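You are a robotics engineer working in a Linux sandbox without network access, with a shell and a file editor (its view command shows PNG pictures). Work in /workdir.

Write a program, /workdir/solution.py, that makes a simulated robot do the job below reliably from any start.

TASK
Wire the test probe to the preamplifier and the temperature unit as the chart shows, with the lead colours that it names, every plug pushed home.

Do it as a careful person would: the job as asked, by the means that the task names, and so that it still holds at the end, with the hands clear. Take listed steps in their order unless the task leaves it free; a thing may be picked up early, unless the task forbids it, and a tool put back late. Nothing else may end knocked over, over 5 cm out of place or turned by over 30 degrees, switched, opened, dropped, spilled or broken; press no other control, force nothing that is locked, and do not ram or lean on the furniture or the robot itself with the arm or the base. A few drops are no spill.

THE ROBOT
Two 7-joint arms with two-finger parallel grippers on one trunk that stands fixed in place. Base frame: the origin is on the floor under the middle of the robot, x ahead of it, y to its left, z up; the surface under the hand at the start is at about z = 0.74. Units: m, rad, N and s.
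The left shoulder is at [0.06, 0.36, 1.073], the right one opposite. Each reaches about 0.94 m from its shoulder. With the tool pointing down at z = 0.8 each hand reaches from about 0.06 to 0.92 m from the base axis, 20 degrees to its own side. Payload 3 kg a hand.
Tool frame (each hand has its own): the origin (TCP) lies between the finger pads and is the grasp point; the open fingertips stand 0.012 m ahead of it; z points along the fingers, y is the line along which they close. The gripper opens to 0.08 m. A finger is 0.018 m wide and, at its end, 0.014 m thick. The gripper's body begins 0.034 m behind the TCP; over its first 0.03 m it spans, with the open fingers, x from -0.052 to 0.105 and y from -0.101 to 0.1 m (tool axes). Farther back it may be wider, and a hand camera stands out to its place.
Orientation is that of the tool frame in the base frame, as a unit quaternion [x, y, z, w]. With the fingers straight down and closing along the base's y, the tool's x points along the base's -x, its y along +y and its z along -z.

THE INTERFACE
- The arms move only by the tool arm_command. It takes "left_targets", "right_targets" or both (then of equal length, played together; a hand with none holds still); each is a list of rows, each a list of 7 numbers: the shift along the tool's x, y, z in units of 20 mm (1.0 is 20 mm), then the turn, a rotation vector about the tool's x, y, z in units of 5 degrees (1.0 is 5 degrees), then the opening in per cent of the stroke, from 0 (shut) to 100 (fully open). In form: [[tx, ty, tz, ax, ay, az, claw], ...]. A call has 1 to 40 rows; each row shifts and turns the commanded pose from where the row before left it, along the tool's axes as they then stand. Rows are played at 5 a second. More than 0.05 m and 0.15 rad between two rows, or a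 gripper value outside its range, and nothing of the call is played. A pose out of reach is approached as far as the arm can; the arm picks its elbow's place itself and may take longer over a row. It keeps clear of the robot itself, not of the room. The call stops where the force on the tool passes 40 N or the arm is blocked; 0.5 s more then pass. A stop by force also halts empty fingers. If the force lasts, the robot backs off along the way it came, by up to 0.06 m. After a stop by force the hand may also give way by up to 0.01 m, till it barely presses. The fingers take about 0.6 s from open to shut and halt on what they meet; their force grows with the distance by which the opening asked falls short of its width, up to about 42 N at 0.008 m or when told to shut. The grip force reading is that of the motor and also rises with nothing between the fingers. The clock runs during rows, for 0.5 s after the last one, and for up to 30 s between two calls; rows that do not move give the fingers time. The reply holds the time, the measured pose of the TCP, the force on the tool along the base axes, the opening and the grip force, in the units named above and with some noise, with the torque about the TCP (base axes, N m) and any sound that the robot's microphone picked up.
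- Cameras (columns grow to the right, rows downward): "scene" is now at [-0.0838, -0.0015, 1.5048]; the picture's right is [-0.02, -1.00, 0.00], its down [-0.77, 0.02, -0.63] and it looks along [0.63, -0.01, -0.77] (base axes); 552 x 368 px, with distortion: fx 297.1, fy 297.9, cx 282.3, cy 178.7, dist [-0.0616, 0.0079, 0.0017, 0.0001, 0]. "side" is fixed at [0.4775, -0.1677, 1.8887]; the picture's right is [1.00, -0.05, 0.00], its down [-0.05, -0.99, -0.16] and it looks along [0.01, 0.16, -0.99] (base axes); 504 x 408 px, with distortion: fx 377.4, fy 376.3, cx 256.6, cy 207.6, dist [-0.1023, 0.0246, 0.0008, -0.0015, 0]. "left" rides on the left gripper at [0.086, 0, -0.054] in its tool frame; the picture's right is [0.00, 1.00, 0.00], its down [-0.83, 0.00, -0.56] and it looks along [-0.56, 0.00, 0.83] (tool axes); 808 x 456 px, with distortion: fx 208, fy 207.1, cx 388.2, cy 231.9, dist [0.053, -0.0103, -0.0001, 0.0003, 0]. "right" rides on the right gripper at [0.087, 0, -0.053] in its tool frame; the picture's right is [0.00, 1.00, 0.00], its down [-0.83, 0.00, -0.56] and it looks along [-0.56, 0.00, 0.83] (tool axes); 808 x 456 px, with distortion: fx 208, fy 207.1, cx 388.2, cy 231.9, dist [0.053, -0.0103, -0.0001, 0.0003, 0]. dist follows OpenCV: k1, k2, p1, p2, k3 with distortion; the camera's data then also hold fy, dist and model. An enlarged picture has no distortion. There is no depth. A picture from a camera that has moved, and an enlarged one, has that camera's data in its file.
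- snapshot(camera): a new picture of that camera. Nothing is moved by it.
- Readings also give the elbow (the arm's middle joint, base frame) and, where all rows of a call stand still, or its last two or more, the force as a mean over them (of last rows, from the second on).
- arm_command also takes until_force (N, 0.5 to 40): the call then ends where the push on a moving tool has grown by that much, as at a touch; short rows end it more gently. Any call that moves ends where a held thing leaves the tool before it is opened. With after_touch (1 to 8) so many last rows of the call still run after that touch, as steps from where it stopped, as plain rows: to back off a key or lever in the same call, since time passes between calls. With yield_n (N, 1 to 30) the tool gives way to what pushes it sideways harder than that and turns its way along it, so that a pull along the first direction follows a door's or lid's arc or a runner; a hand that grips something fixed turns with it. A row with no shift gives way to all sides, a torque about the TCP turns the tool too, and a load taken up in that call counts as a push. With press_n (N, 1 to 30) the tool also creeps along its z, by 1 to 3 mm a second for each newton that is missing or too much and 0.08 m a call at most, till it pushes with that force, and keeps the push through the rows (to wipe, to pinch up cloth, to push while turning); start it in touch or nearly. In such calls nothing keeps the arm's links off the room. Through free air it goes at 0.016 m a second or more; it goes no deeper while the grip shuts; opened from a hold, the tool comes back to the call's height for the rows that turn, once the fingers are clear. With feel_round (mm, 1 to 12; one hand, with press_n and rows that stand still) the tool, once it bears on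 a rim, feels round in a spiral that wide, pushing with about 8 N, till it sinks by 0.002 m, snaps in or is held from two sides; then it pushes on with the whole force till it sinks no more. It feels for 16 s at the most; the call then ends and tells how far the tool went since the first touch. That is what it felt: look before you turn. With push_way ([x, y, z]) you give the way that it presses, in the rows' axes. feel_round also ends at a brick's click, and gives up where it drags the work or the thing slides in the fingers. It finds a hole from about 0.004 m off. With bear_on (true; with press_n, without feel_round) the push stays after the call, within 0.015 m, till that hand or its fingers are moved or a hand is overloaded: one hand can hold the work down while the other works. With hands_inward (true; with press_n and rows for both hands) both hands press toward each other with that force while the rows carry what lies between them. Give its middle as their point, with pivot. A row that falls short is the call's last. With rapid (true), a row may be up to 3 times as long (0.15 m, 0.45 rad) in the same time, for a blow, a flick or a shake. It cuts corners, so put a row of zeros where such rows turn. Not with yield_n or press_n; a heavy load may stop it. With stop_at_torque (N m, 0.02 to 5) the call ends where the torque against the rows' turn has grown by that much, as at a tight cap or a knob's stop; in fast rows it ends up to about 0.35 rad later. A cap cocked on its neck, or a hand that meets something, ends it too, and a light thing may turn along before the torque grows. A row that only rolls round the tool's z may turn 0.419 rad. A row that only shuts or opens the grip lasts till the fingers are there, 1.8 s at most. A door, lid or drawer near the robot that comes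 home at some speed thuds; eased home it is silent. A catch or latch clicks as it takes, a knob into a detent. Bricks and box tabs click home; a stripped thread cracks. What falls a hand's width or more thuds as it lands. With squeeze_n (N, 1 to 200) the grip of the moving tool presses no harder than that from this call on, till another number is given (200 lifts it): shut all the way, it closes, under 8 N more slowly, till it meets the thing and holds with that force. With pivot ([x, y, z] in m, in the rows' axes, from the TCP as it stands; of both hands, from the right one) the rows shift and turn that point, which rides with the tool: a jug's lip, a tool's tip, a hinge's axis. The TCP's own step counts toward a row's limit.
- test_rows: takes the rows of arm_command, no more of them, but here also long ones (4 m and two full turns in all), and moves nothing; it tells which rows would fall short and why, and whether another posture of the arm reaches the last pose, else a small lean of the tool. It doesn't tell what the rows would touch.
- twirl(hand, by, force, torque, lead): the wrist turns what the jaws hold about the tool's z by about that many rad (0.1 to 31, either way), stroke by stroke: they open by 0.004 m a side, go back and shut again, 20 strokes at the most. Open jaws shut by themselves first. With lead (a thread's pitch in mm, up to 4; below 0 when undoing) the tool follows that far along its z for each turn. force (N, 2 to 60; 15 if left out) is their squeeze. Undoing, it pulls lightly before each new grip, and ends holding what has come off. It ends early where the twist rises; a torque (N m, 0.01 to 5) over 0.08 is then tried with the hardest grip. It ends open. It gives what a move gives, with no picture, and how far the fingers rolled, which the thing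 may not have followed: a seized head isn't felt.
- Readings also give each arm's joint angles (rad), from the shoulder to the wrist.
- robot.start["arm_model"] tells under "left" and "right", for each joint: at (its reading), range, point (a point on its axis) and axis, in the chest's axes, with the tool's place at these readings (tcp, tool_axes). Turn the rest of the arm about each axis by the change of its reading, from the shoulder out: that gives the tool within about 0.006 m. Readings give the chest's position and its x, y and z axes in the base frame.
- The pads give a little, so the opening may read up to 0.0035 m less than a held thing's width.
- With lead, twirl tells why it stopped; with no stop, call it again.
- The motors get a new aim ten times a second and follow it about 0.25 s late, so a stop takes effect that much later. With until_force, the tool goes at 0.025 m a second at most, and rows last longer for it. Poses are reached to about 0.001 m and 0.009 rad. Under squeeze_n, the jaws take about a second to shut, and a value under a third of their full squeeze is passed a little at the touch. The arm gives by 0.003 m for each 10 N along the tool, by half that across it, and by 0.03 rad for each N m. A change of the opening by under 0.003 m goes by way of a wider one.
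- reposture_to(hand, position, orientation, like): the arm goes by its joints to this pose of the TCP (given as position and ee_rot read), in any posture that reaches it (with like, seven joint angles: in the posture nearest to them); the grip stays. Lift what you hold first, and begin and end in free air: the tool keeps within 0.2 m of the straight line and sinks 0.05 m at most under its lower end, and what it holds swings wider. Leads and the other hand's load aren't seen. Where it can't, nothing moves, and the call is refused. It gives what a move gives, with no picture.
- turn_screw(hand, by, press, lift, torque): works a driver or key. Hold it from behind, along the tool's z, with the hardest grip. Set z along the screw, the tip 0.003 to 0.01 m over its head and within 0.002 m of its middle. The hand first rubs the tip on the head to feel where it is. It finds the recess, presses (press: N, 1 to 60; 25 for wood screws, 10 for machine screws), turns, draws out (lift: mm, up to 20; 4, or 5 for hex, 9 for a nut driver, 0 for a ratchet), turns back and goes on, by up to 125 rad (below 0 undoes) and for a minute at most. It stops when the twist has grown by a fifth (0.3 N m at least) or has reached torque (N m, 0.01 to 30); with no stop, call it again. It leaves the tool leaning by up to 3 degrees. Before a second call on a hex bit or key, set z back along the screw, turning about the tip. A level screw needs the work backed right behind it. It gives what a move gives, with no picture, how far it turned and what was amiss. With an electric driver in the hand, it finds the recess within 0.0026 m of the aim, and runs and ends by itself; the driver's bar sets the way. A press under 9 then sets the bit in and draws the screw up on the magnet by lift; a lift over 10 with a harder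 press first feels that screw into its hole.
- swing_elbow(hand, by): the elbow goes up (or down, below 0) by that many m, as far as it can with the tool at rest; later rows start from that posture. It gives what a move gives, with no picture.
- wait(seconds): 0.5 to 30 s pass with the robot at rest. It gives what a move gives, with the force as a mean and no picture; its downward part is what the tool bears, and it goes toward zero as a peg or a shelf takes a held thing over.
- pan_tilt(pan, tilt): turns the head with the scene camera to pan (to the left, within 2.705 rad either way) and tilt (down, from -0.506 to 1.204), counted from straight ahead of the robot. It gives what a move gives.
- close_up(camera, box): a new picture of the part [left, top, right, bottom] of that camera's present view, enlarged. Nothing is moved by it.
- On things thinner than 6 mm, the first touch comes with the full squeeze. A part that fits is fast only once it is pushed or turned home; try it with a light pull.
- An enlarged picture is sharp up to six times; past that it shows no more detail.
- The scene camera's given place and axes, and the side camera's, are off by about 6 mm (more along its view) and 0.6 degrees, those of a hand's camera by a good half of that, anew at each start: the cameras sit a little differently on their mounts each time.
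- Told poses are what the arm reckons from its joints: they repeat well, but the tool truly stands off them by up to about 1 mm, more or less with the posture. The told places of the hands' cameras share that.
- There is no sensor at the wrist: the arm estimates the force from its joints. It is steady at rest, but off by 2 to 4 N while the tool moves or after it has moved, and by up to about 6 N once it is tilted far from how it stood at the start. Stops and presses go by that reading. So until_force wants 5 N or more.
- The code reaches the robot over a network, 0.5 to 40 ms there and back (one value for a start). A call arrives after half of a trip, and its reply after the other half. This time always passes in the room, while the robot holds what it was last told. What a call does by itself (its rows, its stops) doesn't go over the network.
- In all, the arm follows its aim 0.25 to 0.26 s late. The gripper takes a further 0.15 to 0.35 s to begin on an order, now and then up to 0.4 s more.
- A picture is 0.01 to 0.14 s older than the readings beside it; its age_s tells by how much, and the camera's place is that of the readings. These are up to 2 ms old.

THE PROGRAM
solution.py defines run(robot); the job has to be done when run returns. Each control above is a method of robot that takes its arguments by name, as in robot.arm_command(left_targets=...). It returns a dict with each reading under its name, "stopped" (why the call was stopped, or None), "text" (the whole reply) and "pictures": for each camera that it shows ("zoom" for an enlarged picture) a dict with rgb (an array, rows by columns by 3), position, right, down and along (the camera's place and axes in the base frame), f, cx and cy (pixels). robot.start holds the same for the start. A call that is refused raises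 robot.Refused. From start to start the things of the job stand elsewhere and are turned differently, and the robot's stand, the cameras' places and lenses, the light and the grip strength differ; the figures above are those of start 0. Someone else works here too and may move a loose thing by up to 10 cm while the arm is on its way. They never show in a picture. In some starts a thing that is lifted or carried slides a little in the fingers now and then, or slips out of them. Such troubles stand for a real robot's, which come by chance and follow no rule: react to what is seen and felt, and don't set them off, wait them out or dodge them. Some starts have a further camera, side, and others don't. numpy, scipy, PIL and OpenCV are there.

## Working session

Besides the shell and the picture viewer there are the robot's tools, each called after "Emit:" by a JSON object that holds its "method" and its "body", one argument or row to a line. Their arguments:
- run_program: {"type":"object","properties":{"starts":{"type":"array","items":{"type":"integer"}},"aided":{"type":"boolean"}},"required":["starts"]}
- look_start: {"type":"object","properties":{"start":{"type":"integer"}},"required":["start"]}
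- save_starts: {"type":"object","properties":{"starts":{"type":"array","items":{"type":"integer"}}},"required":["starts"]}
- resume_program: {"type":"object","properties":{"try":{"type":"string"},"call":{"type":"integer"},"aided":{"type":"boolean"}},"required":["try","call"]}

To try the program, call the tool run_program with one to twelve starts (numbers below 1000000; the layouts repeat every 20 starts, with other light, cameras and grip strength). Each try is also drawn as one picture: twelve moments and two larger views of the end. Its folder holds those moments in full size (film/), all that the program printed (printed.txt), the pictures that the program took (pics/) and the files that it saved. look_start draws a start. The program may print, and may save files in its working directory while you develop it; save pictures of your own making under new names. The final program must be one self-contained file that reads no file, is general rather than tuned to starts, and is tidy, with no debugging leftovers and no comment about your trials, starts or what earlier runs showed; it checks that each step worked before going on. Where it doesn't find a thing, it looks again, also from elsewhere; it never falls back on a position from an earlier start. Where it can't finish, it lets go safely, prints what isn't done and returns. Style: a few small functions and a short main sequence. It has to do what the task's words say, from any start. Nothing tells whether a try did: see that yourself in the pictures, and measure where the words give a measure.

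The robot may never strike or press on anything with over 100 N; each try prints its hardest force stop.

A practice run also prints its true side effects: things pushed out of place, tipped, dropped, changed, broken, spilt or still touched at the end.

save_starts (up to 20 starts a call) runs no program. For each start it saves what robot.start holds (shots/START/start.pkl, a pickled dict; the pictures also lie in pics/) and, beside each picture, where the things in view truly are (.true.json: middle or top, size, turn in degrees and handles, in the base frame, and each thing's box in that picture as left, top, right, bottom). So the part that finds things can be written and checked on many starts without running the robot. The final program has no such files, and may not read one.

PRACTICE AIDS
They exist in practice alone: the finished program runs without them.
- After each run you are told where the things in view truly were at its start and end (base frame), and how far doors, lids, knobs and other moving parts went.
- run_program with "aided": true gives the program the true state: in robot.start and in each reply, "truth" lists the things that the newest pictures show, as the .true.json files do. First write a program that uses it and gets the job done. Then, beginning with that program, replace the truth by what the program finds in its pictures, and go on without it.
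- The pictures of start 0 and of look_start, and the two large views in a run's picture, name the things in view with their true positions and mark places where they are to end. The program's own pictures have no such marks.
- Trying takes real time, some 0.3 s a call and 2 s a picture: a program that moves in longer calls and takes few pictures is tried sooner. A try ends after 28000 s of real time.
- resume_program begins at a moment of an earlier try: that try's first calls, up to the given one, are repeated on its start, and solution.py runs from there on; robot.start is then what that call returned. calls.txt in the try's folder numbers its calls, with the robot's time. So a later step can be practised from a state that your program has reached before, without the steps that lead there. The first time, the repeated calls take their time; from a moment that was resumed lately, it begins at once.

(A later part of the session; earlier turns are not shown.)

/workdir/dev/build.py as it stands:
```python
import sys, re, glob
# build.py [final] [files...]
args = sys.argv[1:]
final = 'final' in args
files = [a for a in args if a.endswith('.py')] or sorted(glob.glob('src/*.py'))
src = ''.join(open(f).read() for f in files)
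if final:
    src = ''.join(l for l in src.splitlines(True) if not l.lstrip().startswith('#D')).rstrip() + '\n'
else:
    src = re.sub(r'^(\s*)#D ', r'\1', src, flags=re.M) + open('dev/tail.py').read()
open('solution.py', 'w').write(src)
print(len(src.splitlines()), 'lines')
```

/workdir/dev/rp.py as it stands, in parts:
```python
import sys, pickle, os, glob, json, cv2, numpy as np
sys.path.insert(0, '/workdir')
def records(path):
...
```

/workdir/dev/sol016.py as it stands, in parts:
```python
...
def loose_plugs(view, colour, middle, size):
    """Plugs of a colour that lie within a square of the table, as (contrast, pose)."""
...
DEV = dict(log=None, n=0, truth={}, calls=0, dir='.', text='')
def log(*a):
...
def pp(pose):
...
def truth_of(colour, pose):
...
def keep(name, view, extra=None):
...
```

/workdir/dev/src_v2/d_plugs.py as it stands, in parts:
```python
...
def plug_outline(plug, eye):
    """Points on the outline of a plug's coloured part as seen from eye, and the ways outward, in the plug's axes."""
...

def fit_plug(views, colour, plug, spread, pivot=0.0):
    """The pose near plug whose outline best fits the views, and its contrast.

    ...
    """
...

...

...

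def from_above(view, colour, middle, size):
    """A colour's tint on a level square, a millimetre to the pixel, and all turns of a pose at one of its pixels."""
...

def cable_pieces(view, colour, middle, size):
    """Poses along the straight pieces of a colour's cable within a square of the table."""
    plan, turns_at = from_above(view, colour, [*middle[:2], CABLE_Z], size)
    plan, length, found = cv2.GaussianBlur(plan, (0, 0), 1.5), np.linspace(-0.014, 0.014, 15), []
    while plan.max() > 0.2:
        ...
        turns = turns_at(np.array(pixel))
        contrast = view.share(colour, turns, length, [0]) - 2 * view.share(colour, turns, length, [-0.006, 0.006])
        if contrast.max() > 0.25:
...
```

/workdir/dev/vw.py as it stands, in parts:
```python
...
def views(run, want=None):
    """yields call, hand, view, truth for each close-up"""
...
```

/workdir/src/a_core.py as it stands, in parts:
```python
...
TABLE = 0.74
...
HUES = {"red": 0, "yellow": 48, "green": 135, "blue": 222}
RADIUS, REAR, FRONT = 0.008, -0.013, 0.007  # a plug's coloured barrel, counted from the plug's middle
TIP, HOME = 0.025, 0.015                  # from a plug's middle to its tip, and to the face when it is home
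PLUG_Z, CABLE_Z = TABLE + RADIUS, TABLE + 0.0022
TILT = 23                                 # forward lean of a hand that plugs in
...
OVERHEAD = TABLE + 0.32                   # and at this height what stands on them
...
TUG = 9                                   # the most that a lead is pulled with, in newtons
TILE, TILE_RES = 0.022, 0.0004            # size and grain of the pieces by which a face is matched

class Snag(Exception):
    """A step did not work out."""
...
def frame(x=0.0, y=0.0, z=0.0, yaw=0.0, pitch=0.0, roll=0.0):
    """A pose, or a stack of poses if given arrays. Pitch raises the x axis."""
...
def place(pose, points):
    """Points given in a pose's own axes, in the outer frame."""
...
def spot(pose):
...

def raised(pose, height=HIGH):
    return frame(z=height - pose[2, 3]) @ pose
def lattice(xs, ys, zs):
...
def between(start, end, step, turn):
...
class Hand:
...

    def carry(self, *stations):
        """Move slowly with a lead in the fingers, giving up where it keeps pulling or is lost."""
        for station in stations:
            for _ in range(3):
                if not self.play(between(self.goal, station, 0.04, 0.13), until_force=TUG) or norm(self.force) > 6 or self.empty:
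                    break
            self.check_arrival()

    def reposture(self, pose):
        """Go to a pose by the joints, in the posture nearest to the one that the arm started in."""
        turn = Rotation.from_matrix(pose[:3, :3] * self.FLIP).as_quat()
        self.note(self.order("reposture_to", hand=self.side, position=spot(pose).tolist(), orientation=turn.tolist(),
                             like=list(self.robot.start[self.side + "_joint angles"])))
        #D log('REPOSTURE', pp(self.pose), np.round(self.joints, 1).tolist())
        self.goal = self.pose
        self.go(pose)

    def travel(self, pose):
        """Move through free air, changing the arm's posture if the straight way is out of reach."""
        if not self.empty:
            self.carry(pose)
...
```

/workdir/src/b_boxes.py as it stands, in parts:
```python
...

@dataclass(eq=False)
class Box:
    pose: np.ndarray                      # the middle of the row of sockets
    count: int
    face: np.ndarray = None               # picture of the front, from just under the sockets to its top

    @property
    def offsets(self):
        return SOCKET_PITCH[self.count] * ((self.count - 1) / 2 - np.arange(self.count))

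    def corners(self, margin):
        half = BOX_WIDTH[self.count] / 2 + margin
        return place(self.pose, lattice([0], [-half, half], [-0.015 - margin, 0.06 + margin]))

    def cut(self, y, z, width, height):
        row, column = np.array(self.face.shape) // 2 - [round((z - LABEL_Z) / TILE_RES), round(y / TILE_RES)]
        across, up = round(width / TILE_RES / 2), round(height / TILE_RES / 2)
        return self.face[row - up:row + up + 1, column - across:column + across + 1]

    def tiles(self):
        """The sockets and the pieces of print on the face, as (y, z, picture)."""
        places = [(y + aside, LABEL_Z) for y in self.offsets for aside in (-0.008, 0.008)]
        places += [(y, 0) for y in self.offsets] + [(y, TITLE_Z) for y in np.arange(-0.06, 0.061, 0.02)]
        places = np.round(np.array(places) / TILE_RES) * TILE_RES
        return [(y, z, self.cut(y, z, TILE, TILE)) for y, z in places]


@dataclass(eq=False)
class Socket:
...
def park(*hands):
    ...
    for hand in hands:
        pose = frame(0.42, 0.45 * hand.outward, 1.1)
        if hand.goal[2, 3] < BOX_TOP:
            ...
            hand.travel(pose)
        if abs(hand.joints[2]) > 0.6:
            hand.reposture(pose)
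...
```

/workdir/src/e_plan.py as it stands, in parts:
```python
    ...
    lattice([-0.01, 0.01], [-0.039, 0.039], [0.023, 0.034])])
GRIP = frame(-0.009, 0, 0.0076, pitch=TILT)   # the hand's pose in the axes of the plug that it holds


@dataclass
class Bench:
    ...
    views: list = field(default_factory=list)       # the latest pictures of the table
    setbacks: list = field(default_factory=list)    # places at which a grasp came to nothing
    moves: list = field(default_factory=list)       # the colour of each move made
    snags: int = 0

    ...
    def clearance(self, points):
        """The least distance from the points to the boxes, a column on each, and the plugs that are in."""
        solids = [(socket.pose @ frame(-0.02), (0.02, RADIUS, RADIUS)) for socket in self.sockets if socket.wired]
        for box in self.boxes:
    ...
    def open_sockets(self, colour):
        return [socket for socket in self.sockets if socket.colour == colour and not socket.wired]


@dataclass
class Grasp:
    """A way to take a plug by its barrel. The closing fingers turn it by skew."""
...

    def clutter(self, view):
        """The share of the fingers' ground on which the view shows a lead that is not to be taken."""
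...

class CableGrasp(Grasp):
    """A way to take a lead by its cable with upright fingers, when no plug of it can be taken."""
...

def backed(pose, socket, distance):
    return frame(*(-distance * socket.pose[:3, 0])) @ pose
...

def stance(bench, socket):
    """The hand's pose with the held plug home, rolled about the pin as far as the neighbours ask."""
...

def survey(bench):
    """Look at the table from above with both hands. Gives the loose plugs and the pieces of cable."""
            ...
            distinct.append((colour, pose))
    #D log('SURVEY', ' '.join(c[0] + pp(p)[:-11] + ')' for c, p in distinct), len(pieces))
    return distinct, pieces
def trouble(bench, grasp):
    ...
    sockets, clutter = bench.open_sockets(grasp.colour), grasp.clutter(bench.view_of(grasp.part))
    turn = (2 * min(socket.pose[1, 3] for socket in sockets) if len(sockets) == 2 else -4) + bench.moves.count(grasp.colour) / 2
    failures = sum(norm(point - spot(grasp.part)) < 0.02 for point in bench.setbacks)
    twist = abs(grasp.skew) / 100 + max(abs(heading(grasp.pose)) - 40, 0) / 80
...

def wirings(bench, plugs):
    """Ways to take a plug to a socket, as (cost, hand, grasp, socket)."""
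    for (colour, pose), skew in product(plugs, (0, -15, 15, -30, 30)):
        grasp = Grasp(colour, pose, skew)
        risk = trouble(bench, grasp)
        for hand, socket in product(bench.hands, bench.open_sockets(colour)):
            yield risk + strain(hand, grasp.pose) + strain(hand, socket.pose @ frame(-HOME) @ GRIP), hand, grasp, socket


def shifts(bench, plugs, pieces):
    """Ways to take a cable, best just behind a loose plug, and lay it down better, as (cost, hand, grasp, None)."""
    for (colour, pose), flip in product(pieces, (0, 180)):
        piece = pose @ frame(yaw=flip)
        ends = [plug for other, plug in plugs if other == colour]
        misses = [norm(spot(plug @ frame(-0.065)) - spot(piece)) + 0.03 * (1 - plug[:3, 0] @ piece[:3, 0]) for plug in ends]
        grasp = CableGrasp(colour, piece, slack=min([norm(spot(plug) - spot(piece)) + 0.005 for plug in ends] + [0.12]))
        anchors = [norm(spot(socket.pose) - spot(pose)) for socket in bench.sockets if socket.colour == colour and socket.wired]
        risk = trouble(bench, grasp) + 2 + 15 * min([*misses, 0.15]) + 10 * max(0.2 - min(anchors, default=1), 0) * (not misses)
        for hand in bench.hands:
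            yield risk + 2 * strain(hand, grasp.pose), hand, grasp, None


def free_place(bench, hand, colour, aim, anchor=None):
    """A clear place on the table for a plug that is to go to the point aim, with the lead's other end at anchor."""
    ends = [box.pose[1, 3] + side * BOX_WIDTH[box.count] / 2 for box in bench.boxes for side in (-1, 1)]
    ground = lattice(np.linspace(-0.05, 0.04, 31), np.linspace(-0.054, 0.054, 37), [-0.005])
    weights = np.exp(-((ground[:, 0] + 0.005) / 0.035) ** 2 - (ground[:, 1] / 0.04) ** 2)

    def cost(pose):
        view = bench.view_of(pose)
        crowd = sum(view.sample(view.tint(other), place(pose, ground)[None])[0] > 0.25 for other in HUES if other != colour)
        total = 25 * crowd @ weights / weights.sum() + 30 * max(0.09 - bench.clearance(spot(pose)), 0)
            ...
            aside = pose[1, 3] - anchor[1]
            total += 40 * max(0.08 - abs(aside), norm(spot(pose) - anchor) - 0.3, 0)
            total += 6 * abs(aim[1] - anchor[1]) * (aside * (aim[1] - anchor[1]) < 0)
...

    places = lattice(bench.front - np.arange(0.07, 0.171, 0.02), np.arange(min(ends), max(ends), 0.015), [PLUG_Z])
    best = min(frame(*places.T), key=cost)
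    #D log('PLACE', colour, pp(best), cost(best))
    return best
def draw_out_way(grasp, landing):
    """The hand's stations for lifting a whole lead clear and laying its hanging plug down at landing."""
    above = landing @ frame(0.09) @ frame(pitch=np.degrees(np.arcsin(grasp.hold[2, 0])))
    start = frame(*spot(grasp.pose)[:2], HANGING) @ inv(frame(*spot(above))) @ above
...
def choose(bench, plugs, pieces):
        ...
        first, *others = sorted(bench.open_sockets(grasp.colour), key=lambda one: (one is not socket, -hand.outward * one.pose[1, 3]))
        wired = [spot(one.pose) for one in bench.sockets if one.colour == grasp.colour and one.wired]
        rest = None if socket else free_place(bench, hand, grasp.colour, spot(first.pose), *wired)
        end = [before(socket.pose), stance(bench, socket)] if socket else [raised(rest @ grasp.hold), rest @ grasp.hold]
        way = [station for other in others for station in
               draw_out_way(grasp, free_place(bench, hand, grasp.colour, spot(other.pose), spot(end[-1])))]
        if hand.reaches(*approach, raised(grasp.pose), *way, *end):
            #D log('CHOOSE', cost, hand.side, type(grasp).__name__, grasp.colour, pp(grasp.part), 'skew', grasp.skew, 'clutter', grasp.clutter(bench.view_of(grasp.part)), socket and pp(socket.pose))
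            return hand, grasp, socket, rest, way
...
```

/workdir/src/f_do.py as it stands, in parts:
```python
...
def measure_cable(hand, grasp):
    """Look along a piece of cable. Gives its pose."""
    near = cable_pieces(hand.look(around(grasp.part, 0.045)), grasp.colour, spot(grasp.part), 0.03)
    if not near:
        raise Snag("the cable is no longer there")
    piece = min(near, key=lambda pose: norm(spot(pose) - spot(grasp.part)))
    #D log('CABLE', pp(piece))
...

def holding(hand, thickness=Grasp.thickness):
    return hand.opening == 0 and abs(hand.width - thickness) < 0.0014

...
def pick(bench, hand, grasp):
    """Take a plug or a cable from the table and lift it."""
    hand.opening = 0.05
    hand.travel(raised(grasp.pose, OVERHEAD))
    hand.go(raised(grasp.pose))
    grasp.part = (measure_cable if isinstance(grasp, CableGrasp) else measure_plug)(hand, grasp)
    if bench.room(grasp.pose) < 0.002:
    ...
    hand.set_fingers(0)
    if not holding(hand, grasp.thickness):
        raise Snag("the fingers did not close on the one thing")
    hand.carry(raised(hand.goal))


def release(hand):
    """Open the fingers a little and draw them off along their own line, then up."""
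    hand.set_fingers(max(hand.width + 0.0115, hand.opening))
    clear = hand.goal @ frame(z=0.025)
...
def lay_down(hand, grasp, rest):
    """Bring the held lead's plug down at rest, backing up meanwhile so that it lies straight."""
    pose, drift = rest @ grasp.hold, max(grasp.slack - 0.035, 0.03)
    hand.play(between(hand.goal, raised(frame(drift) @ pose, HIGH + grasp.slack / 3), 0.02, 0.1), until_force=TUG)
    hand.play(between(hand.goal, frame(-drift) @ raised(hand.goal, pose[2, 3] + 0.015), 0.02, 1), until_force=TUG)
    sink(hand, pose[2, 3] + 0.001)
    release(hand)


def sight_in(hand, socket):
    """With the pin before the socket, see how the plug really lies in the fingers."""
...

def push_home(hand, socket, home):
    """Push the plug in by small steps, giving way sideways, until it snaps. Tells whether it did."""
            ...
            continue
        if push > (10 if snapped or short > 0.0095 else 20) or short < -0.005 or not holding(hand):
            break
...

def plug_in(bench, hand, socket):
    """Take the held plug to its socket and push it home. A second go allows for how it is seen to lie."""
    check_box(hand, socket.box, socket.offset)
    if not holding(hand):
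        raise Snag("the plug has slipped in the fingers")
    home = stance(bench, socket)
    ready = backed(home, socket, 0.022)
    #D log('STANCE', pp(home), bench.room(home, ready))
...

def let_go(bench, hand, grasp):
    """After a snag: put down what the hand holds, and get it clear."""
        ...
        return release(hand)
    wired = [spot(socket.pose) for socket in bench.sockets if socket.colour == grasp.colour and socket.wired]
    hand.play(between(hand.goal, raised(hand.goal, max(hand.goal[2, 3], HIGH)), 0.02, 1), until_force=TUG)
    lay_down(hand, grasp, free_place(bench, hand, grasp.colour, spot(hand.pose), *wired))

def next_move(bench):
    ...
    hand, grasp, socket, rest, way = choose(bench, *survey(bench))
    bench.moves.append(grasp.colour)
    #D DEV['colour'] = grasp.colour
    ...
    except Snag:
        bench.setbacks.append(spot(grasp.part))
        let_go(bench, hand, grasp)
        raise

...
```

```bash
cd /workdir; rm -rf dev/src_v3; cp -r src dev/src_v3; python3 - <<'E'
from dev.sub import sub
sub('src/a_core.py', [
('''TILE, TILE_RES = 0.022''','''POSTURES = {"left": [-0.2, -0.6, 0.0, 2.6, 0.0, 1.2, -0.2],     # joint angles of the arms at rest: the right
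            "right": [-1.1, -0.8, 0.7, 2.5, 0.5, 1.3, -0.7]}    # elbow is tucked in, away from the wall
TILE, TILE_RES = 0.022'''),
('''def raised(pose''','''def slope(pose):
    return np.degrees(np.arcsin(pose[2, 0]))


def raised(pose'''),
(('    def carry(self','    def travel(self'),'''    def carry(self, *stations):
        """Move slowly with a lead in the fingers, giving up where it pulls or is lost."""
        for station in stations:
            rest = self.force
            for _ in range(2):
                stopped = self.play(between(self.goal, station, 0.04, 0.13), until_force=TUG)
                if not stopped or norm(self.force - rest) > 2.5 or self.empty:
                    break
            self.check_arrival()

    def reposture(self, pose):
        """Go to a pose by the joints, in the posture nearest to the arm's one at rest."""
        turn = Rotation.from_matrix(pose[:3, :3] * self.FLIP).as_quat()
        self.note(self.order("reposture_to", hand=self.side, position=spot(pose).tolist(), orientation=turn.tolist(),
                             like=POSTURES[self.side]))
        #D log('REPOSTURE', pp(self.pose), np.round(self.joints, 1).tolist())
        self.goal = self.pose
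        self.go(pose)

'''),
])
sub('src/b_boxes.py', [
('frame(0.42, 0.45 * hand.outward, 1.1)','frame(0.42, 0.43 * hand.outward, 1.1)'),
('if abs(hand.joints[2]) > 0.6:','if not np.allclose(hand.joints, POSTURES[hand.side], atol=0.6):'),
])
sub('src/d_plugs.py', [
(('def fit_plug(','def from_above'),'''def edge_contrast(view, image, plug, poses, gaps):
    """For each of the poses near plug: by how much the image is stronger inside the outline than outside."""
    points, ways = plug_outline(plug, spot(view.pose))
    return np.mean([view.sample(image, place(poses, points - gap * ways))
                    - view.sample(image, place(poses, points + gap * ways)) for gap in gaps], axis=(0, 2))


def fit_plug(views, colour, plug, spread, pivot=0.0):
    """The pose near plug whose outline best fits the views, and its contrast.

    Spread is the doubt in x, y, z, yaw and pitch; the turns are about a point that far ahead of the middle.
    """
    tints = [cv2.GaussianBlur(view.tint(colour), (0, 0), 1) for view in views]

    def moved(trials):
        return plug @ frame(pivot) @ frame(*trials.T) @ frame(-pivot)

    def contrast(trials):
        poses = moved(trials)
        return np.mean([edge_contrast(view, tint, plug, poses, gaps) for view, tint in zip(views, tints)], axis=0)

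    for gaps, scale in (((0.001, 0.002, 0.004), 1), ((0.0004, 0.0008, 0.0016), 0.4)):
        best, score = search(contrast, scale * np.array(spread), rounds=10)
        plug = moved(best)
    return plug, score


'''),
(('def cable_pieces',None),'''def mark_pin(view, colour, plug):
    """Count a plug's bare metal end as part of its lead in a view."""
    ends = view.pixels(place(plug, lattice([FRONT, TIP], [0], [0]))).astype(int).tolist()
    cv2.line(view.tint(colour), *ends, 1, round(RADIUS * view.lens[0, 0] / norm(spot(plug) - spot(view.pose))))


def cable_contrast(view, colour, poses, length):
    """How much like a straight piece of cable the view looks along each of the poses."""
    along = np.linspace(-length / 2, length / 2, 15)
    return view.share(colour, poses, along, [0]) - 2 * view.share(colour, poses, along, [-0.006, 0.006])


def cable_pieces(view, colour, middle, size):
    """Poses along the straight pieces of a colour's cable within a square of the table."""
    plan, turns_at = from_above(view, colour, [*middle[:2], CABLE_Z], size)
    plan, found = cv2.GaussianBlur(plan, (0, 0), 1.5), []
    while plan.max() > 0.2:
        pixel = cv2.minMaxLoc(plan)[3]
        cv2.circle(plan, pixel, 12, 0, cv2.FILLED)
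        turns = turns_at(np.array(pixel))
        contrast = cable_contrast(view, colour, turns, 0.028)
        if contrast.max() > 0.25:
            found.append(turns[np.argmax(contrast)])
    return found


def follow_cable(view, colour, plug):
    """The cable behind a loose plug, as (length of cable up to there, pose), as far as it can be followed."""
    pose = plug @ frame(-0.025)
    for slack in np.arange(0.035, 0.13, 0.01):
        steps = raised(pose, np.interp(slack, [0.03, 0.07], [PLUG_Z, CABLE_Z])) @ frame(yaw=np.arange(-36, 37, 3))
        contrast = view.share(colour, steps, np.linspace(-0.018, -0.004, 8), [0])
        if contrast.max() < 0.15:
            return
        pose = steps[np.argmax(contrast)] @ frame(-0.01)
        yield slack, pose
'''),
])
sub('src/e_plan.py', [
('''GRIP = frame(-0.009, 0, 0.0076, pitch=TILT)   # the hand's pose in the axes of the plug that it holds
''','''GRIP = frame(-0.009, 0, 0.0076, pitch=TILT)       # the hand's pose in the axes of the plug that it holds
LONG_GRIP = frame(-0.014, 0, 0.0078, pitch=28)    # less firm, but it keeps the hand farther from the boxes
UPRIGHT = frame(z=TABLE + 0.0125 - PLUG_Z)        # the same for a cable
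'''),
('''    setbacks: list = field(default_factory=list)    # places at which a grasp came to nothing
    moves: list = field(default_factory=list)       # the colour of each move made
''','''    setbacks: list = field(default_factory=list)    # places at which a grasp came to nothing
    moves: list = field(default_factory=list)       # the grasps made so far
'''),
('''(socket.pose @ frame(-0.02), (0.02, RADIUS, RADIUS))''','''(socket.pose @ frame(-0.035), (0.035, 0.012, RADIUS))'''),
('''        return [socket for socket in self.sockets if socket.colour == colour and not socket.wired]
''','''        return [socket for socket in self.sockets if socket.colour == colour and not socket.wired]

    def anchors(self, colour):
        return [spot(socket.pose) for socket in self.sockets if socket.colour == colour and socket.wired]
'''),
(('@dataclass\nclass Grasp','    def clutter('),'''@dataclass(eq=False)
class Grasp:
    """A way to take a lead: by a plug's barrel, or by its cable if there is slack."""
    colour: str
    part: np.ndarray                      # the pose of what is taken
    grip: np.ndarray                      # the hand's pose in its axes
    skew: float = 0.0                     # by how much the closing fingers turn it
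    slack: float = 0.0                    # the length of cable between the fingers and the plug

    @property
    def thickness(self):
        """What the opening reads once it is held."""
        return 0.004 if self.slack else 0.0146

    @property
    def pose(self):
        aim = raised(self.part, PLUG_Z) if self.slack else self.part @ frame(0.00008 * abs(self.skew))
        return aim @ frame(*spot(self.grip), self.skew, slope(self.grip))

    @property
    def opening(self):
        return self.thickness + 0.0085 + 0.0004 * abs(self.skew)

    def laying(self, plug):
        """The hand's pose with the lead lying straight behind a plug."""
        return plug @ frame(-self.slack) @ self.grip

'''),
(('class CableGrasp','def backed'),''),
(('def stance(','def survey'),'''def stance(bench, socket, grip):
    """The hand's pose with the held plug home, rolled about the pin as the neighbours ask, and the room left."""
    options = []
    for roll in range(-40, 41, 2):
        home = socket.pose @ frame(-HOME, roll=roll) @ grip
        ready = backed(home, socket, 0.022)
        room = bench.room(raised(ready), *between(raised(ready), ready, 0.015, 1), backed(home, socket, 0.011), home)
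        room = min(room, place(home, HAND_HULL)[:, 2].min() - TABLE - 0.002, 0.008)
        options.append((room - 0.00002 * abs(roll), home, room))
    return max(options, key=lambda option: option[0])[1:]


def grip_for(bench, socket):
    return GRIP if stance(bench, socket, GRIP)[1] > 0.005 else LONG_GRIP


'''),
('''    #D log('SURVEY',''','''    for view, (colour, pose) in product(bench.views, distinct):
        mark_pin(view, colour, pose)
    #D log('SURVEY','''),
('''    turn = (2 * min(socket.pose[1, 3] for socket in sockets) if len(sockets) == 2 else -4) + bench.moves.count(grasp.colour) / 2
''','''    turn = 2 * min(socket.pose[1, 3] for socket in sockets) if len(sockets) == 2 else -4
    turn += sum(1.5 if move.slack and grasp.slack else 0.5 for move in bench.moves if move.colour == grasp.colour)
'''),
(('def wirings(','def free_place'),'''def wirings(bench, plugs):
    """Ways to take a plug to a socket, as (cost, hand, grasp, socket)."""
    for colour, pose in plugs:
        for socket in bench.open_sockets(colour):
            grip = grip_for(bench, socket)
            for skew in (0, -15, 15, -30, 30):
                grasp = Grasp(colour, pose, grip, skew)
                risk = trouble(bench, grasp)
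                for hand in bench.hands:
                    yield risk + strain(hand, grasp.pose) + strain(hand, socket.pose @ frame(-HOME) @ grip), hand, grasp, socket


def shifts(bench, plugs, pieces):
    """Ways to take a cable and lay it down better, as (cost, hand, grasp, None).

    The best place is just behind a loose plug; with none in sight, any piece far from the wired end will do.
    """
    found = [(15 * abs(slack - 0.065), Grasp(colour, pose, UPRIGHT, slack=slack)) for colour, plug in plugs
             for slack, pose in follow_cable(bench.view_of(plug), colour, plug) if slack > 0.05]
    for (colour, pose), flip in product(pieces, (0, 180)):
        span = min([norm(anchor - spot(pose)) for anchor in bench.anchors(colour)] + [0.3])
        if span > 0.17:
            found.append((6 - 10 * span, Grasp(colour, pose @ frame(yaw=flip), UPRIGHT, slack=0.12)))
    for doubt, grasp in found:
        risk = trouble(bench, grasp) + 2 + doubt
        for hand in bench.hands:
            yield risk + 2 * strain(hand, grasp.pose), hand, grasp, None


'''),
('''def free_place(bench, hand, colour, aim, anchor=None):
    """A clear place on the table for a plug that is to go to the point aim, with the lead's other end at anchor."""''',
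'''def free_place(bench, hand, grasp, aim, anchor=None):
    """A clear place on the table for a plug that is to go to the point aim, with the lead's other end at anchor."""'''),
('''for other in HUES if other != colour)''','''for other in HUES if other != grasp.colour)'''),
('''norm(spot(pose) - anchor) - 0.3, 0)''','''norm(spot(pose) - anchor) - 0.3 + grasp.slack / 2, 0)'''),
('''    places = lattice(bench.front - np.arange(0.07, 0.171, 0.02), np''','''    backs = np.arange(0.07, min(0.171, 0.22 - grasp.slack), 0.02)
    places = lattice(bench.front - backs, np'''),
('''log('PLACE', colour,''','''log('PLACE', grasp.colour,'''),
('''frame(pitch=np.degrees(np.arcsin(grasp.hold[2, 0])))''','''frame(pitch=slope(grasp.grip))'''),
('''        wired = [spot(one.pose) for one in bench.sockets if one.colour == grasp.colour and one.wired]
        rest = None if socket else free_place(bench, hand, grasp.colour, spot(first.pose), *wired)
        end = [before(socket.pose), stance(bench, socket)] if socket else [raised(rest @ grasp.hold), rest @ grasp.hold]
''','''        rest = None if socket else free_place(bench, hand, grasp, spot(first.pose), *bench.anchors(grasp.colour))
        end = ([before(socket.pose), stance(bench, socket, grasp.grip)[0]] if socket
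               else [raised(grasp.laying(rest)), grasp.laying(rest)])
'''),
('''free_place(bench, hand, grasp.colour, spot(other.pose), spot(end[-1]))''','''free_place(bench, hand, grasp, spot(other.pose), spot(end[-1]))'''),
('''hand.side, type(grasp).__name__, grasp.colour,''','''hand.side, f'cable{grasp.slack:.3f}' if grasp.slack else 'LONG' if grasp.grip is LONG_GRIP else 'plug', grasp.colour,'''),
])
sub('src/f_do.py', [
('''def holding(hand, thickness=Grasp.thickness):
    return hand.opening == 0 and abs(hand.width - thickness) < 0.0014''','''def holding(hand, grasp):
    return hand.opening == 0 and abs(hand.width - grasp.thickness) < 0.0014'''),
('''    hand.opening = 0.05
    hand.travel(raised(grasp.pose, OVERHEAD))''','''    bench.setbacks.append(spot(grasp.part))
    hand.opening = 0.05
    hand.travel(raised(grasp.pose, OVERHEAD))'''),
('''(measure_cable if isinstance(grasp, CableGrasp) else measure_plug)''','''(measure_cable if grasp.slack else measure_plug)'''),
('''    if not holding(hand, grasp.thickness):
        raise Snag("the fingers did not close on the one thing")
    hand.carry(raised(hand.goal))
''','''    if not holding(hand, grasp):
        raise Snag("the fingers did not close on the one thing")
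    hand.carry(raised(hand.goal))
    bench.setbacks.pop()
'''),
('''def release(hand):
    """Open the fingers a little and draw them off along their own line, then up."""
    hand.set_fingers(max(hand.width + 0.0115, hand.opening))''','''def release(hand, opening=0.026):
    """Open the fingers a little and draw them off along their own line, then up."""
    hand.set_fingers(max(opening, hand.width + 0.01, hand.opening))'''),
('''    pose, drift = rest @ grasp.hold, max''','''    pose, drift = grasp.laying(rest), max'''),
('''    sink(hand, pose[2, 3] + 0.001)
    release(hand)''','''    sink(hand, pose[2, 3] + 0.001)
    release(hand, 0.036)'''),
(('def sight_in(','def push_home'),'''def sight_in(hand, socket, grip):
    """With the pin before the socket, see how the plug really lies in the fingers. Gives the grip as it is."""
    view = hand.look(place(socket.pose, lattice([0], [-0.085, 0.085], [-0.03, 0.04])))
    shade = cv2.GaussianBlur(np.log(view.tint(socket.colour) + 0.08), (0, 0), 1)
    slips = lattice([0], [0], np.arange(-0.008, 0.005, 0.00025))[:, None] + np.zeros((37, 1))
    slips = frame(REAR) @ frame(*slips.reshape(-1, 3).T, 0, np.tile(np.arange(-12, 25), len(slips))) @ frame(-REAR)
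    plug = hand.pose @ inv(grip)
    contrast = edge_contrast(view, shade, plug, plug @ slips, (0.0004, 0.0008))
    #D log('SIGHT', pp(slips[np.argmax(contrast)]), contrast.max(), 'true in hand', truth_of(socket.colour, plug))
    #D keep(f"sight{DEV['calls']}_{socket.colour}", view, plug)
    if contrast.max() < 0.4:
        raise Snag("the plug has slipped in the fingers")
    return inv(slips[np.argmax(contrast)]) @ grip


'''),
('def push_home(hand, socket, home):','def push_home(hand, grasp, socket, home):'),
('''else 20) or short < -0.005 or not holding(hand):''','''else 18) or short < -0.005 or not holding(hand, grasp):'''),
(('def plug_in(','def let_go'),'''def plug_in(bench, hand, grasp, socket):
    """Take the held plug to its socket and push it home, allowing for how it is seen to lie in the fingers."""
    for again in (False, True):
        check_box(hand, socket.box, socket.offset)
        if not holding(hand, grasp):
            raise Snag("the plug has slipped in the fingers")
        ready = backed(stance(bench, socket, grasp.grip)[0], socket, 0.022)
        hand.carry(raised(ready))
        hand.go(ready, step=0.01, until_force=15)
        seen = sight_in(hand, socket, grasp.grip)
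        slip = grasp.grip @ inv(seen)
        slipped = abs(slope(slip)) > 3.5 or abs(place(slip, [TIP, 0, 0])[0, 2]) > 0.002
        home, room = stance(bench, socket, seen if slipped or again else grasp.grip)
        #D log('STANCE', pp(home), room, 'slipped' if slipped else '')
        if room < 0.001:
            raise Snag("there is no room for the hand")
        socket.wired = push_home(hand, grasp, socket, home)
        if socket.wired:
            return release(hand)
        hand.go(backed(home, socket, 0.022), step=0.005)
        hand.carry(raised(hand.goal))
    raise Snag("the plug did not go in")


'''),
('''    wired = [spot(socket.pose) for socket in bench.sockets if socket.colour == grasp.colour and socket.wired]
''',''),
('''free_place(bench, hand, grasp.colour, spot(hand.pose), *wired))''','''free_place(bench, hand, grasp, spot(hand.pose), *bench.anchors(grasp.colour)))'''),
('bench.moves.append(grasp.colour)','bench.moves.append(grasp)'),
('''            plug_in(bench, hand, socket)
        else:''','''            plug_in(bench, hand, grasp, socket)
        else:'''),
('''        bench.setbacks.append(spot(grasp.part))
        let_go''','''        let_go'''),
('''    home = stance(bench, socket)
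    above''','''    grasp = Grasp(socket.colour, socket.pose @ frame(-HOME), grip_for(bench, socket))
    home = stance(bench, socket, grasp.grip)[0]
    above'''),
('''        if not holding(hand):
            raise Snag("a plug has come out")''','''        if not holding(hand, grasp):
            raise Snag("a plug has come out")'''),
('''        plug_in(bench, hand, socket)
    except Snag:
        let_go(bench, hand, Grasp(socket.colour, home))''','''        plug_in(bench, hand, grasp, socket)
    except Snag:
        let_go(bench, hand, grasp)'''),
])
E
python3 - <<'E'
import sys; sys.path.insert(0,'/workdir'); import os; os.chdir('/workdir')
from dev.sub import sub
sub('src/f_do.py',[('''    slips = lattice([0], [0], np.arange(-0.008, 0.005, 0.00025))[:, None] + np.zeros((37, 1))
    slips = frame(REAR) @ frame(*slips.reshape(-1, 3).T, 0, np.tile(np.arange(-12, 25), len(slips))) @ frame(-REAR)
''','''    rise, pitch, _ = lattice(np.arange(-0.008, 0.005, 0.00025), range(-12, 25), [0]).T
    slips = frame(REAR, 0, rise, 0, pitch) @ frame(-REAR)
''')])
sub('src/d_plugs.py',[(('def cable_contrast','def cable_pieces'),''),
('''    plan, found = cv2.GaussianBlur(plan, (0, 0), 1.5), []''','''    plan, length, found = cv2.GaussianBlur(plan, (0, 0), 1.5), np.linspace(-0.014, 0.014, 15), []'''),
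('''cable_contrast(view, colour, turns, 0.028)''','''view.share(colour, turns, length, [0]) - 2 * view.share(colour, turns, length, [-0.006, 0.006])''')])
E
python3 dev/build.py; cat dev/t2.py | head -30
```

```text
1224 lines
import sys,glob,pickle,json,re,time; sys.path.insert(0,'.'); sys.path.insert(0,'dev')
import solution as S
from solution import *
S.DEV['log']=sys.stdout
def load(f, wb=True):
    png,pose,lens,truth=pickle.load(open(f,'rb')); rgb=cv2.imdecode(png,1)
    w=np.median(rgb,axis=(0,1))
    return View(dict(rgb=rgb,f=lens[0,0],cx=lens[0,2],cy=lens[1,2]),pose,w.mean()/w if wb else 1.0),truth
if __name__=='__main__':
  for d in sorted(glob.glob('runs/011_*')):
    boxes=[Box(*b) for b in pickle.load(open(d+'/boxes.pkl','rb'))]
    v,_=load(d+'/chart_hand.view',False)
    x,y=spot(boxes[0].pose)[:2]
    rows=chart_rows(v,frame(x+0.27,y,0.94,pitch=-30))
    print(d,[(c,len(a),len(b)) for c,(a,b) in rows.items()])
    try: name_sockets(rows,boxes)
    except Snag as e: print(e)
```

```bash
cd /workdir; python3 - <<'E'
from dev.sub import sub
sub('src/f_do.py',[(('    near = cable_pieces(','    piece = min('),'''    near = [pose for pose in cable_pieces(hand.look(around(grasp.part, 0.045)), grasp.colour, spot(grasp.part), 0.03)
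            if abs(pose[:3, 0] @ grasp.part[:3, 0]) > 0.8]
    if not near:
        raise Snag("the cable is no longer there")
''')])
E
python3 dev/build.py; cat > dev/t15.py <<'E'
import sys; sys.path.insert(0,'dev')
from vw import *
import io
S.DEV['log']=io.StringIO()
ims=[]
for run,idx in (('016_start5',(5,6,8)),('016_start6',(9,14,15)),('016_start10',(7,9,11))):
    sv=[(i,h.pose.copy(),v) for i,h,v,t in views(run) if abs(h.pose[2,3]-1.0)<0.003 and abs(slope(h.pose)+8)<1]
    for k in idx:
        i,hp,v=sv[min(2*k+1,len(sv)-1)] if run!='016_start10' else sv[min(2*k,len(sv)-1)]
        im=v.rgb.clip(0,255).astype(np.uint8)[...,::-1].copy()
        for c in HUES:
            for sc,p in loose_plugs(v,c,hp[:2,3],0.64):
                cv2.circle(im,tuple(v.pixels(spot(p)[None])[0].astype(int).tolist()),7,(255,0,255),1)
                for s,q in follow_cable(v,c,p):
                    cv2.circle(im,tuple(v.pixels(spot(q)[None])[0].astype(int).tolist()),2,(0,0,0),-1)
        ims.append(cv2.resize(im,(520,420),interpolation=cv2.INTER_AREA))
cv2.imwrite('v/m.jpg',np.vstack([np.hstack(ims[i:i+3]) for i in range(0,9,3)]))
E
python3 dev/t15.py
```

```text
1225 lines
```

View /workdir/v/m.jpg

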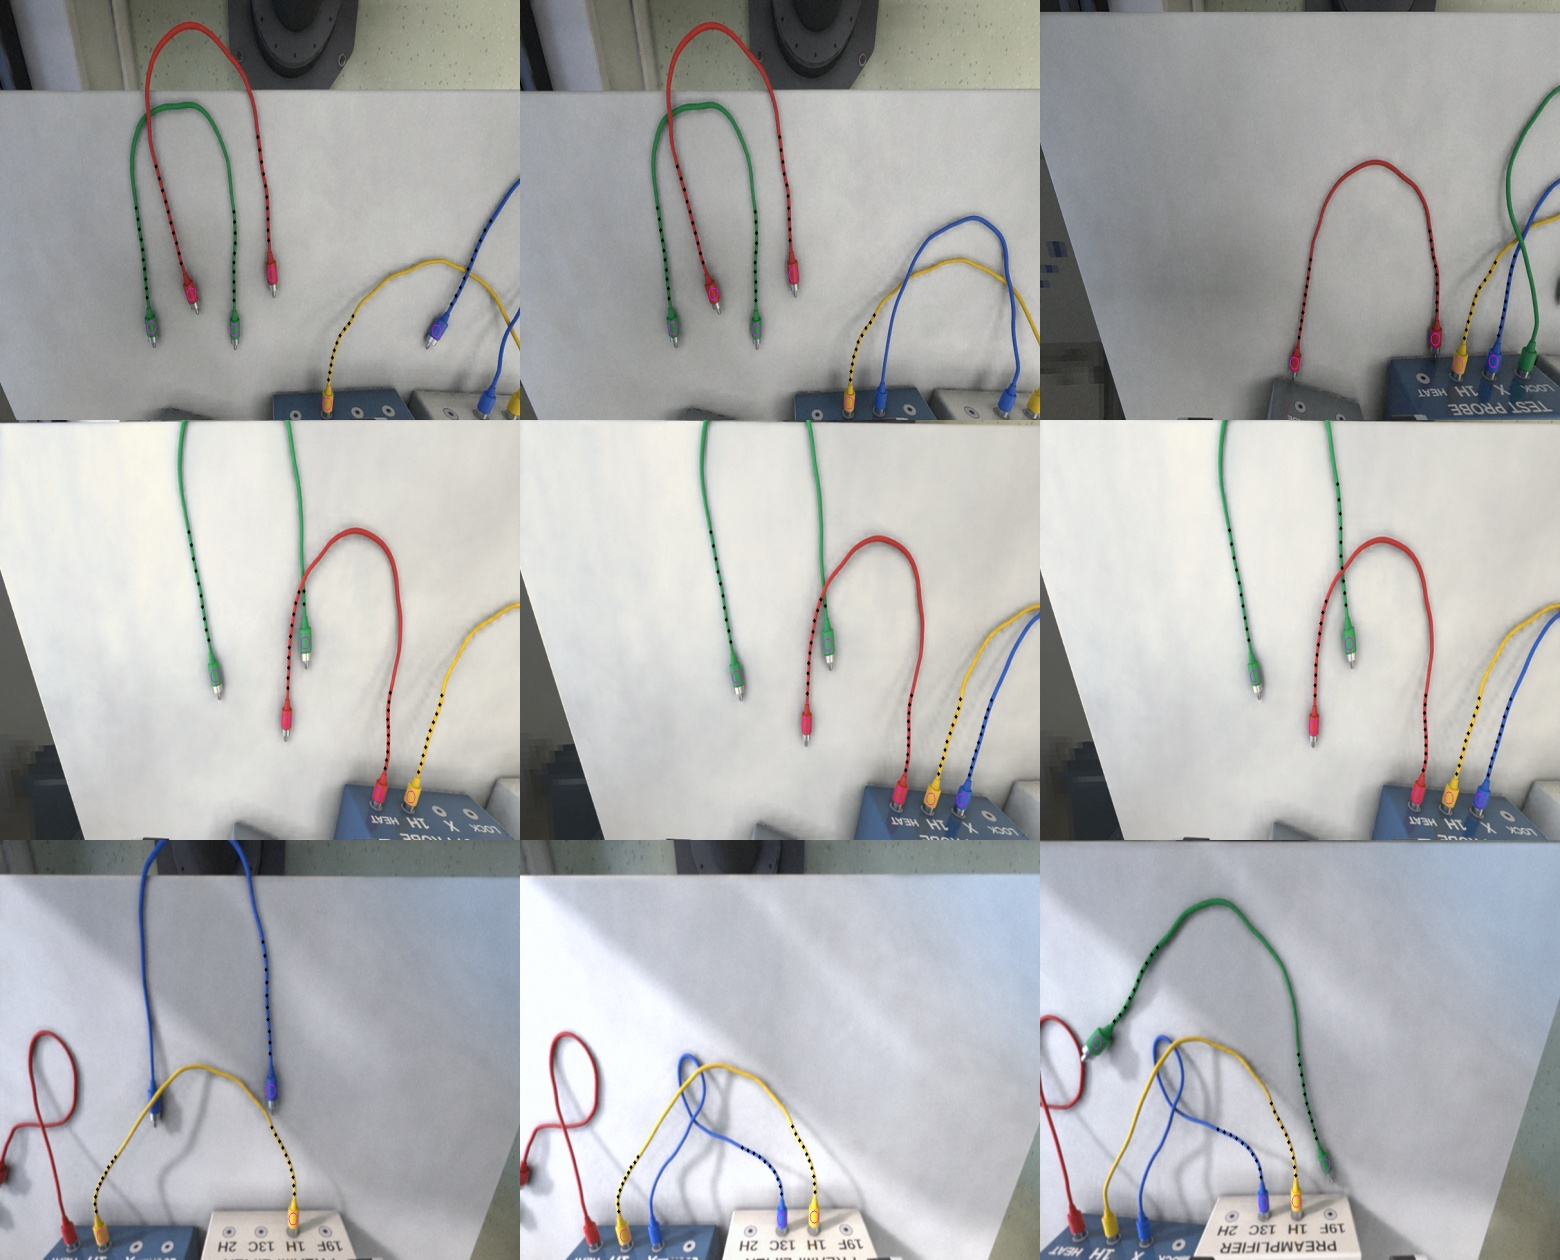

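Emit:
{"method": "run_program", "body": {
  "starts": [5,6,10,19,12,13],
  "aided": true
}}

```text
start 5: the program ran to its end; ended at 818 s after 521 calls; force stops 0; side effects: none; picture: runs/019_start5/film.png
truly, at the start (base frame, m): blue lead middle [0.413, 0.264, 0.743]; blue plug middle [0.505, 0.377, 0.748], turned -66.0 degrees; blue plug middle [0.558, 0.256, 0.748], turned -66.0 degrees; red lead middle [0.378, 0.07, 0.743]; red plug middle [0.469, 0.163, 0.748], turned -80.0 degrees; red plug middle [0.538, 0.036, 0.748], turned -81.0 degrees; yellow lead middle [0.389, 0.066, 0.744]; yellow plug middle [0.533, 0.082, 0.748], turned -110.0 degrees; yellow plug middle [0.489, -0.042, 0.748], turned -111.0 degrees; green lead middle [0.391, -0.22, 0.743]; green plug middle [0.523, -0.158, 0.748], turned -92.0 degrees; green plug middle [0.519, -0.29, 0.748], turned -92.0 degrees; temperature unit middle [0.716, -0.231, 0.793], turned -104.0 degrees; test probe middle [0.68, 0.017, 0.88], turned -88.0 degrees; preamplifier middle [0.691, 0.264, 0.793], turned -93.0 degrees
truly, at the end (base frame, m): blue lead middle [0.476, 0.144, 0.758]; blue plug middle [0.599, 0.244, 0.785], turned -93.0 degrees; blue plug middle [0.594, 0.04, 0.785], turned -89.0 degrees; red lead middle [0.493, -0.126, 0.759]; red plug middle [0.597, -0.06, 0.785], turned -88.0 degrees; red plug middle [0.637, -0.175, 0.785], turned -104.0 degrees; yellow lead middle [0.494, 0.146, 0.758]; yellow plug middle [0.602, 0.293, 0.785], turned -92.0 degrees; yellow plug middle [0.596, -0.01, 0.785], turned -89.0 degrees; green lead middle [0.469, 0.149, 0.76]; green plug middle [0.597, 0.194, 0.785], turned -93.0 degrees; green plug middle [0.592, 0.089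, 0.785], turned -88.0 degrees; preamplifier middle [0.691, 0.264, 0.793], turned -93.0 degrees
wired 9 moves 1 snags

start 6: the program ran to its end; ended at 873 s after 525 calls; force stops 0; side effects: none; picture: runs/019_start6/film.png
truly, at the start (base frame, m): blue lead middle [0.379, 0.308, 0.743]; blue plug middle [0.49, 0.402, 0.748], turned -77.0 degrees; blue plug middle [0.52, 0.274, 0.748], turned -77.0 degrees; red lead middle [0.382, 0.103, 0.743]; red plug middle [0.501, 0.187, 0.748], turned -82.0 degrees; red plug middle [0.52, 0.056, 0.748], turned -82.0 degrees; yellow lead middle [0.324, 0.01, 0.744]; yellow plug middle [0.439, 0.099, 0.748], turned -78.0 degrees; yellow plug middle [0.464, -0.029, 0.748], turned -79.0 degrees; green lead middle [0.306, -0.263, 0.743]; green plug middle [0.42, -0.174, 0.748], turned -79.0 degrees; green plug middle [0.446, -0.303, 0.748], turned -79.0 degrees; temperature unit middle [0.697, -0.225, 0.793], turned -109.0 degrees; test probe middle [0.651, 0.013, 0.88], turned -94.0 degrees; preamplifier middle [0.64, 0.276, 0.793], turned -89.0 degrees
truly, at the end (base frame, m): blue lead middle [0.436, 0.148, 0.76]; blue plug middle [0.55, 0.25, 0.785], turned -89.0 degrees; blue plug middle [0.568, 0.043, 0.785], turned -94.0 degrees; red lead middle [0.47, -0.108, 0.757]; red plug middle [0.561, -0.056, 0.785], turned -94.0 degrees; red plug middle [0.624, -0.162, 0.785], turned -108.0 degrees; yellow lead middle [0.451, 0.147, 0.759]; yellow plug middle [0.549, 0.3, 0.785], turned -89.0 degrees; yellow plug middle [0.564, -0.006, 0.785], turned -95.0 degrees; green lead middle [0.452, 0.169, 0.764]; green plug middle [0.571, 0.093, 0.785], turned -94.0 degrees; green plug middle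 [0.551, 0.2, 0.785], turned -89.0 degrees; preamplifier middle [0.64, 0.276, 0.793], turned -89.0 degrees
wired 9 moves 0 snags

start 10: the program ran to its end; ended at 919 s after 538 calls; force stops 1, the hardest at 40 N; side effects: none; picture: runs/019_start10/film.png
truly, at the start (base frame, m): blue lead middle [0.27, 0.158, 0.741]; blue plug middle [0.415, 0.154, 0.748], turned -118.0 degrees; blue plug middle [0.353, 0.038, 0.748], turned -118.0 degrees; red lead middle [0.329, -0.016, 0.743]; red plug middle [0.444, 0.073, 0.748], turned -79.0 degrees; red plug middle [0.469, -0.056, 0.748], turned -79.0 degrees; yellow lead middle [0.356, -0.155, 0.743]; yellow plug middle [0.492, -0.106, 0.748], turned -97.0 degrees; yellow plug middle [0.476, -0.237, 0.748], turned -97.0 degrees; green lead middle [0.423, -0.386, 0.743]; green plug middle [0.558, -0.333, 0.748], turned -96.0 degrees; green plug middle [0.545, -0.465, 0.748], turned -96.0 degrees; preamplifier middle [0.639, 0.166, 0.793], turned -90.0 degrees; wiring chart middle [0.848, 0.177, 0.903], turned -91.0 degrees; test probe middle [0.655, -0.085, 0.88], turned -90.0 degrees
truly, at the end (base frame, m): blue lead middle [0.462, 0.027, 0.762]; blue plug middle [0.57, -0.059, 0.784], turned -91.0 degrees; blue plug middle [0.549, 0.14, 0.785], turned -88.0 degrees; red lead middle [0.508, -0.165, 0.764]; red plug middle [0.654, -0.255, 0.785], turned -100.0 degrees; red plug middle [0.57, -0.16, 0.785], turned -89.0 degrees; yellow lead middle [0.454, 0.043, 0.764]; yellow plug middle [0.57, -0.11, 0.785], turned -90.0 degrees; yellow plug middle [0.548, 0.19, 0.784], turned 86.0 degrees; green lead middle [0.44, 0.029, 0.77]; green plug middle [0.549, 0.09, 0.785], turned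 86.0 degrees; green plug middle [0.57, -0.01, 0.785], turned 90.0 degrees
wired 10 moves 0 snags

start 19: the program ran to its end; ended at 1682 s after 1064 calls; force stops 0; side effects: none; picture: runs/019_start19/film.png
truly, at the start (base frame, m): blue lead middle [0.398, 0.218, 0.743]; blue plug middle [0.542, 0.205, 0.748], turned -122.0 degrees; blue plug middle [0.473, 0.093, 0.748], turned -122.0 degrees; red lead middle [0.464, -0.009, 0.744]; red plug middle [0.575, 0.074, 0.748], turned -83.0 degrees; red plug middle [0.609, -0.052, 0.748], turned -81.0 degrees; yellow lead middle [0.494, -0.143, 0.745]; yellow plug middle [0.633, -0.147, 0.748], turned -121.0 degrees; yellow plug middle [0.578, -0.269, 0.748], turned -119.0 degrees; green lead middle [0.478, -0.44, 0.743]; green plug middle [0.575, -0.332, 0.748], turned -69.0 degrees; green plug middle [0.623, -0.455, 0.748], turned -69.0 degrees; preamplifier middle [0.741, 0.111, 0.793], turned -83.0 degrees; temperature unit middle [0.798, -0.382, 0.793], turned -113.0 degrees; test probe middle [0.758, -0.148, 0.88], turned -94.0 degrees
truly, at the end (base frame, m): blue lead middle [0.57, -0.031, 0.757]; blue plug middle [0.674, -0.117, 0.784], turned -95.0 degrees; blue plug middle [0.654, 0.074, 0.785], turned -81.0 degrees; red lead middle [0.588, -0.253, 0.762]; red plug middle [0.728, -0.314, 0.785], turned -113.0 degrees; red plug middle [0.668, -0.218, 0.785], turned -93.0 degrees; yellow lead middle [0.55, -0.025, 0.763]; yellow plug middle [0.648, 0.125, 0.785], turned -82.0 degrees; yellow plug middle [0.671, -0.168, 0.785], turned -94.0 degrees; green lead middle [0.552, -0.031, 0.753]; green plug middle [0.678, -0.068, 0.785], turned -95.0 degrees; green plug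 middle [0.605, 0.075, 0.748], turned -19.0 degrees
Not done: these leads are not wired: green

start 12: the program ran to its end; ended at 850 s after 513 calls; force stops 0; side effects: none; picture: runs/019_start12/film.png
truly, at the start (base frame, m): blue lead middle [0.435, 0.377, 0.742]; blue plug middle [0.576, 0.41, 0.748], turned -103.0 degrees; blue plug middle [0.546, 0.283, 0.748], turned -103.0 degrees; red lead middle [0.484, 0.193, 0.743]; red plug middle [0.623, 0.237, 0.748], turned -99.0 degrees; red plug middle [0.601, 0.107, 0.748], turned -99.0 degrees; yellow lead middle [0.494, -0.062, 0.743]; yellow plug middle [0.605, 0.029, 0.748], turned -83.0 degrees; yellow plug middle [0.636, -0.1, 0.748], turned -77.0 degrees; green lead middle [0.445, -0.072, 0.743]; green plug middle [0.581, -0.029, 0.748], turned -97.0 degrees; green plug middle [0.567, -0.146, 0.748], turned -95.0 degrees; temperature unit middle [0.789, -0.161, 0.793], turned -87.0 degrees; preamplifier middle [0.792, 0.307, 0.793], turned -85.0 degrees; test probe middle [0.789, 0.052, 0.88], turned -87.0 degrees
truly, at the end (base frame, m): blue lead middle [0.587, 0.161, 0.771]; blue plug middle [0.704, 0.274, 0.785], turned -85.0 degrees; blue plug middle [0.702, 0.073, 0.785], turned -87.0 degrees; red lead middle [0.598, -0.047, 0.763]; red plug middle [0.696, -0.131, 0.785], turned -89.0 degrees; red plug middle [0.707, -0.027, 0.785], turned -87.0 degrees; yellow lead middle [0.591, 0.169, 0.777]; yellow plug middle [0.7, 0.324, 0.785], turned -84.0 degrees; yellow plug middle [0.705, 0.024, 0.785], turned -89.0 degrees; green lead middle [0.601, 0.151, 0.772]; green plug middle [0.7, 0.123, 0.785], turned 93.0 degrees; green plug middle [0.707, 0.224, 0.785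], turned -85.0 degrees
wired 9 moves 0 snags

start 13: the program ran to its end; ended at 788 s after 497 calls; force stops 0; side effects: none; picture: runs/019_start13/film.png
truly, at the start (base frame, m): blue lead middle [0.433, 0.291, 0.743]; blue plug middle [0.563, 0.357, 0.748], turned -90.0 degrees; blue plug middle [0.562, 0.225, 0.748], turned -90.0 degrees; red lead middle [0.474, 0.007, 0.743]; red plug middle [0.618, 0.026, 0.748], turned -109.0 degrees; red plug middle [0.574, -0.099, 0.748], turned -109.0 degrees; yellow lead middle [0.422, -0.07, 0.744]; yellow plug middle [0.562, -0.028, 0.748], turned -98.0 degrees; yellow plug middle [0.539, -0.157, 0.748], turned -101.0 degrees; green lead middle [0.481, -0.296, 0.743]; green plug middle [0.619, -0.251, 0.748], turned -99.0 degrees; green plug middle [0.599, -0.381, 0.748], turned -99.0 degrees; temperature unit middle [0.792, -0.245, 0.793], turned -87.0 degrees; preamplifier middle [0.76, 0.208, 0.793], turned -90.0 degrees; test probe middle [0.763, -0.032, 0.88], turned -87.0 degrees
truly, at the end (base frame, m): blue lead middle [0.551, 0.083, 0.76]; blue plug middle [0.67, 0.183, 0.785], turned -90.0 degrees; blue plug middle [0.677, -0.011, 0.785], turned -87.0 degrees; red lead middle [0.564, -0.166, 0.76]; red plug middle [0.682, -0.111, 0.785], turned -87.0 degrees; red plug middle [0.7, -0.215, 0.785], turned -87.0 degrees; yellow lead middle [0.568, 0.085, 0.758]; yellow plug middle [0.67, 0.233, 0.785], turned -89.0 degrees; yellow plug middle [0.679, -0.061, 0.785], turned -88.0 degrees; green lead middle [0.551, 0.076, 0.782]; green plug middle [0.675, 0.039, 0.785], turned 88.0 degrees; green plug middle [0.67, 0.133, 0.785], turned -90.0 degrees
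wired 8 moves 0 snags
```

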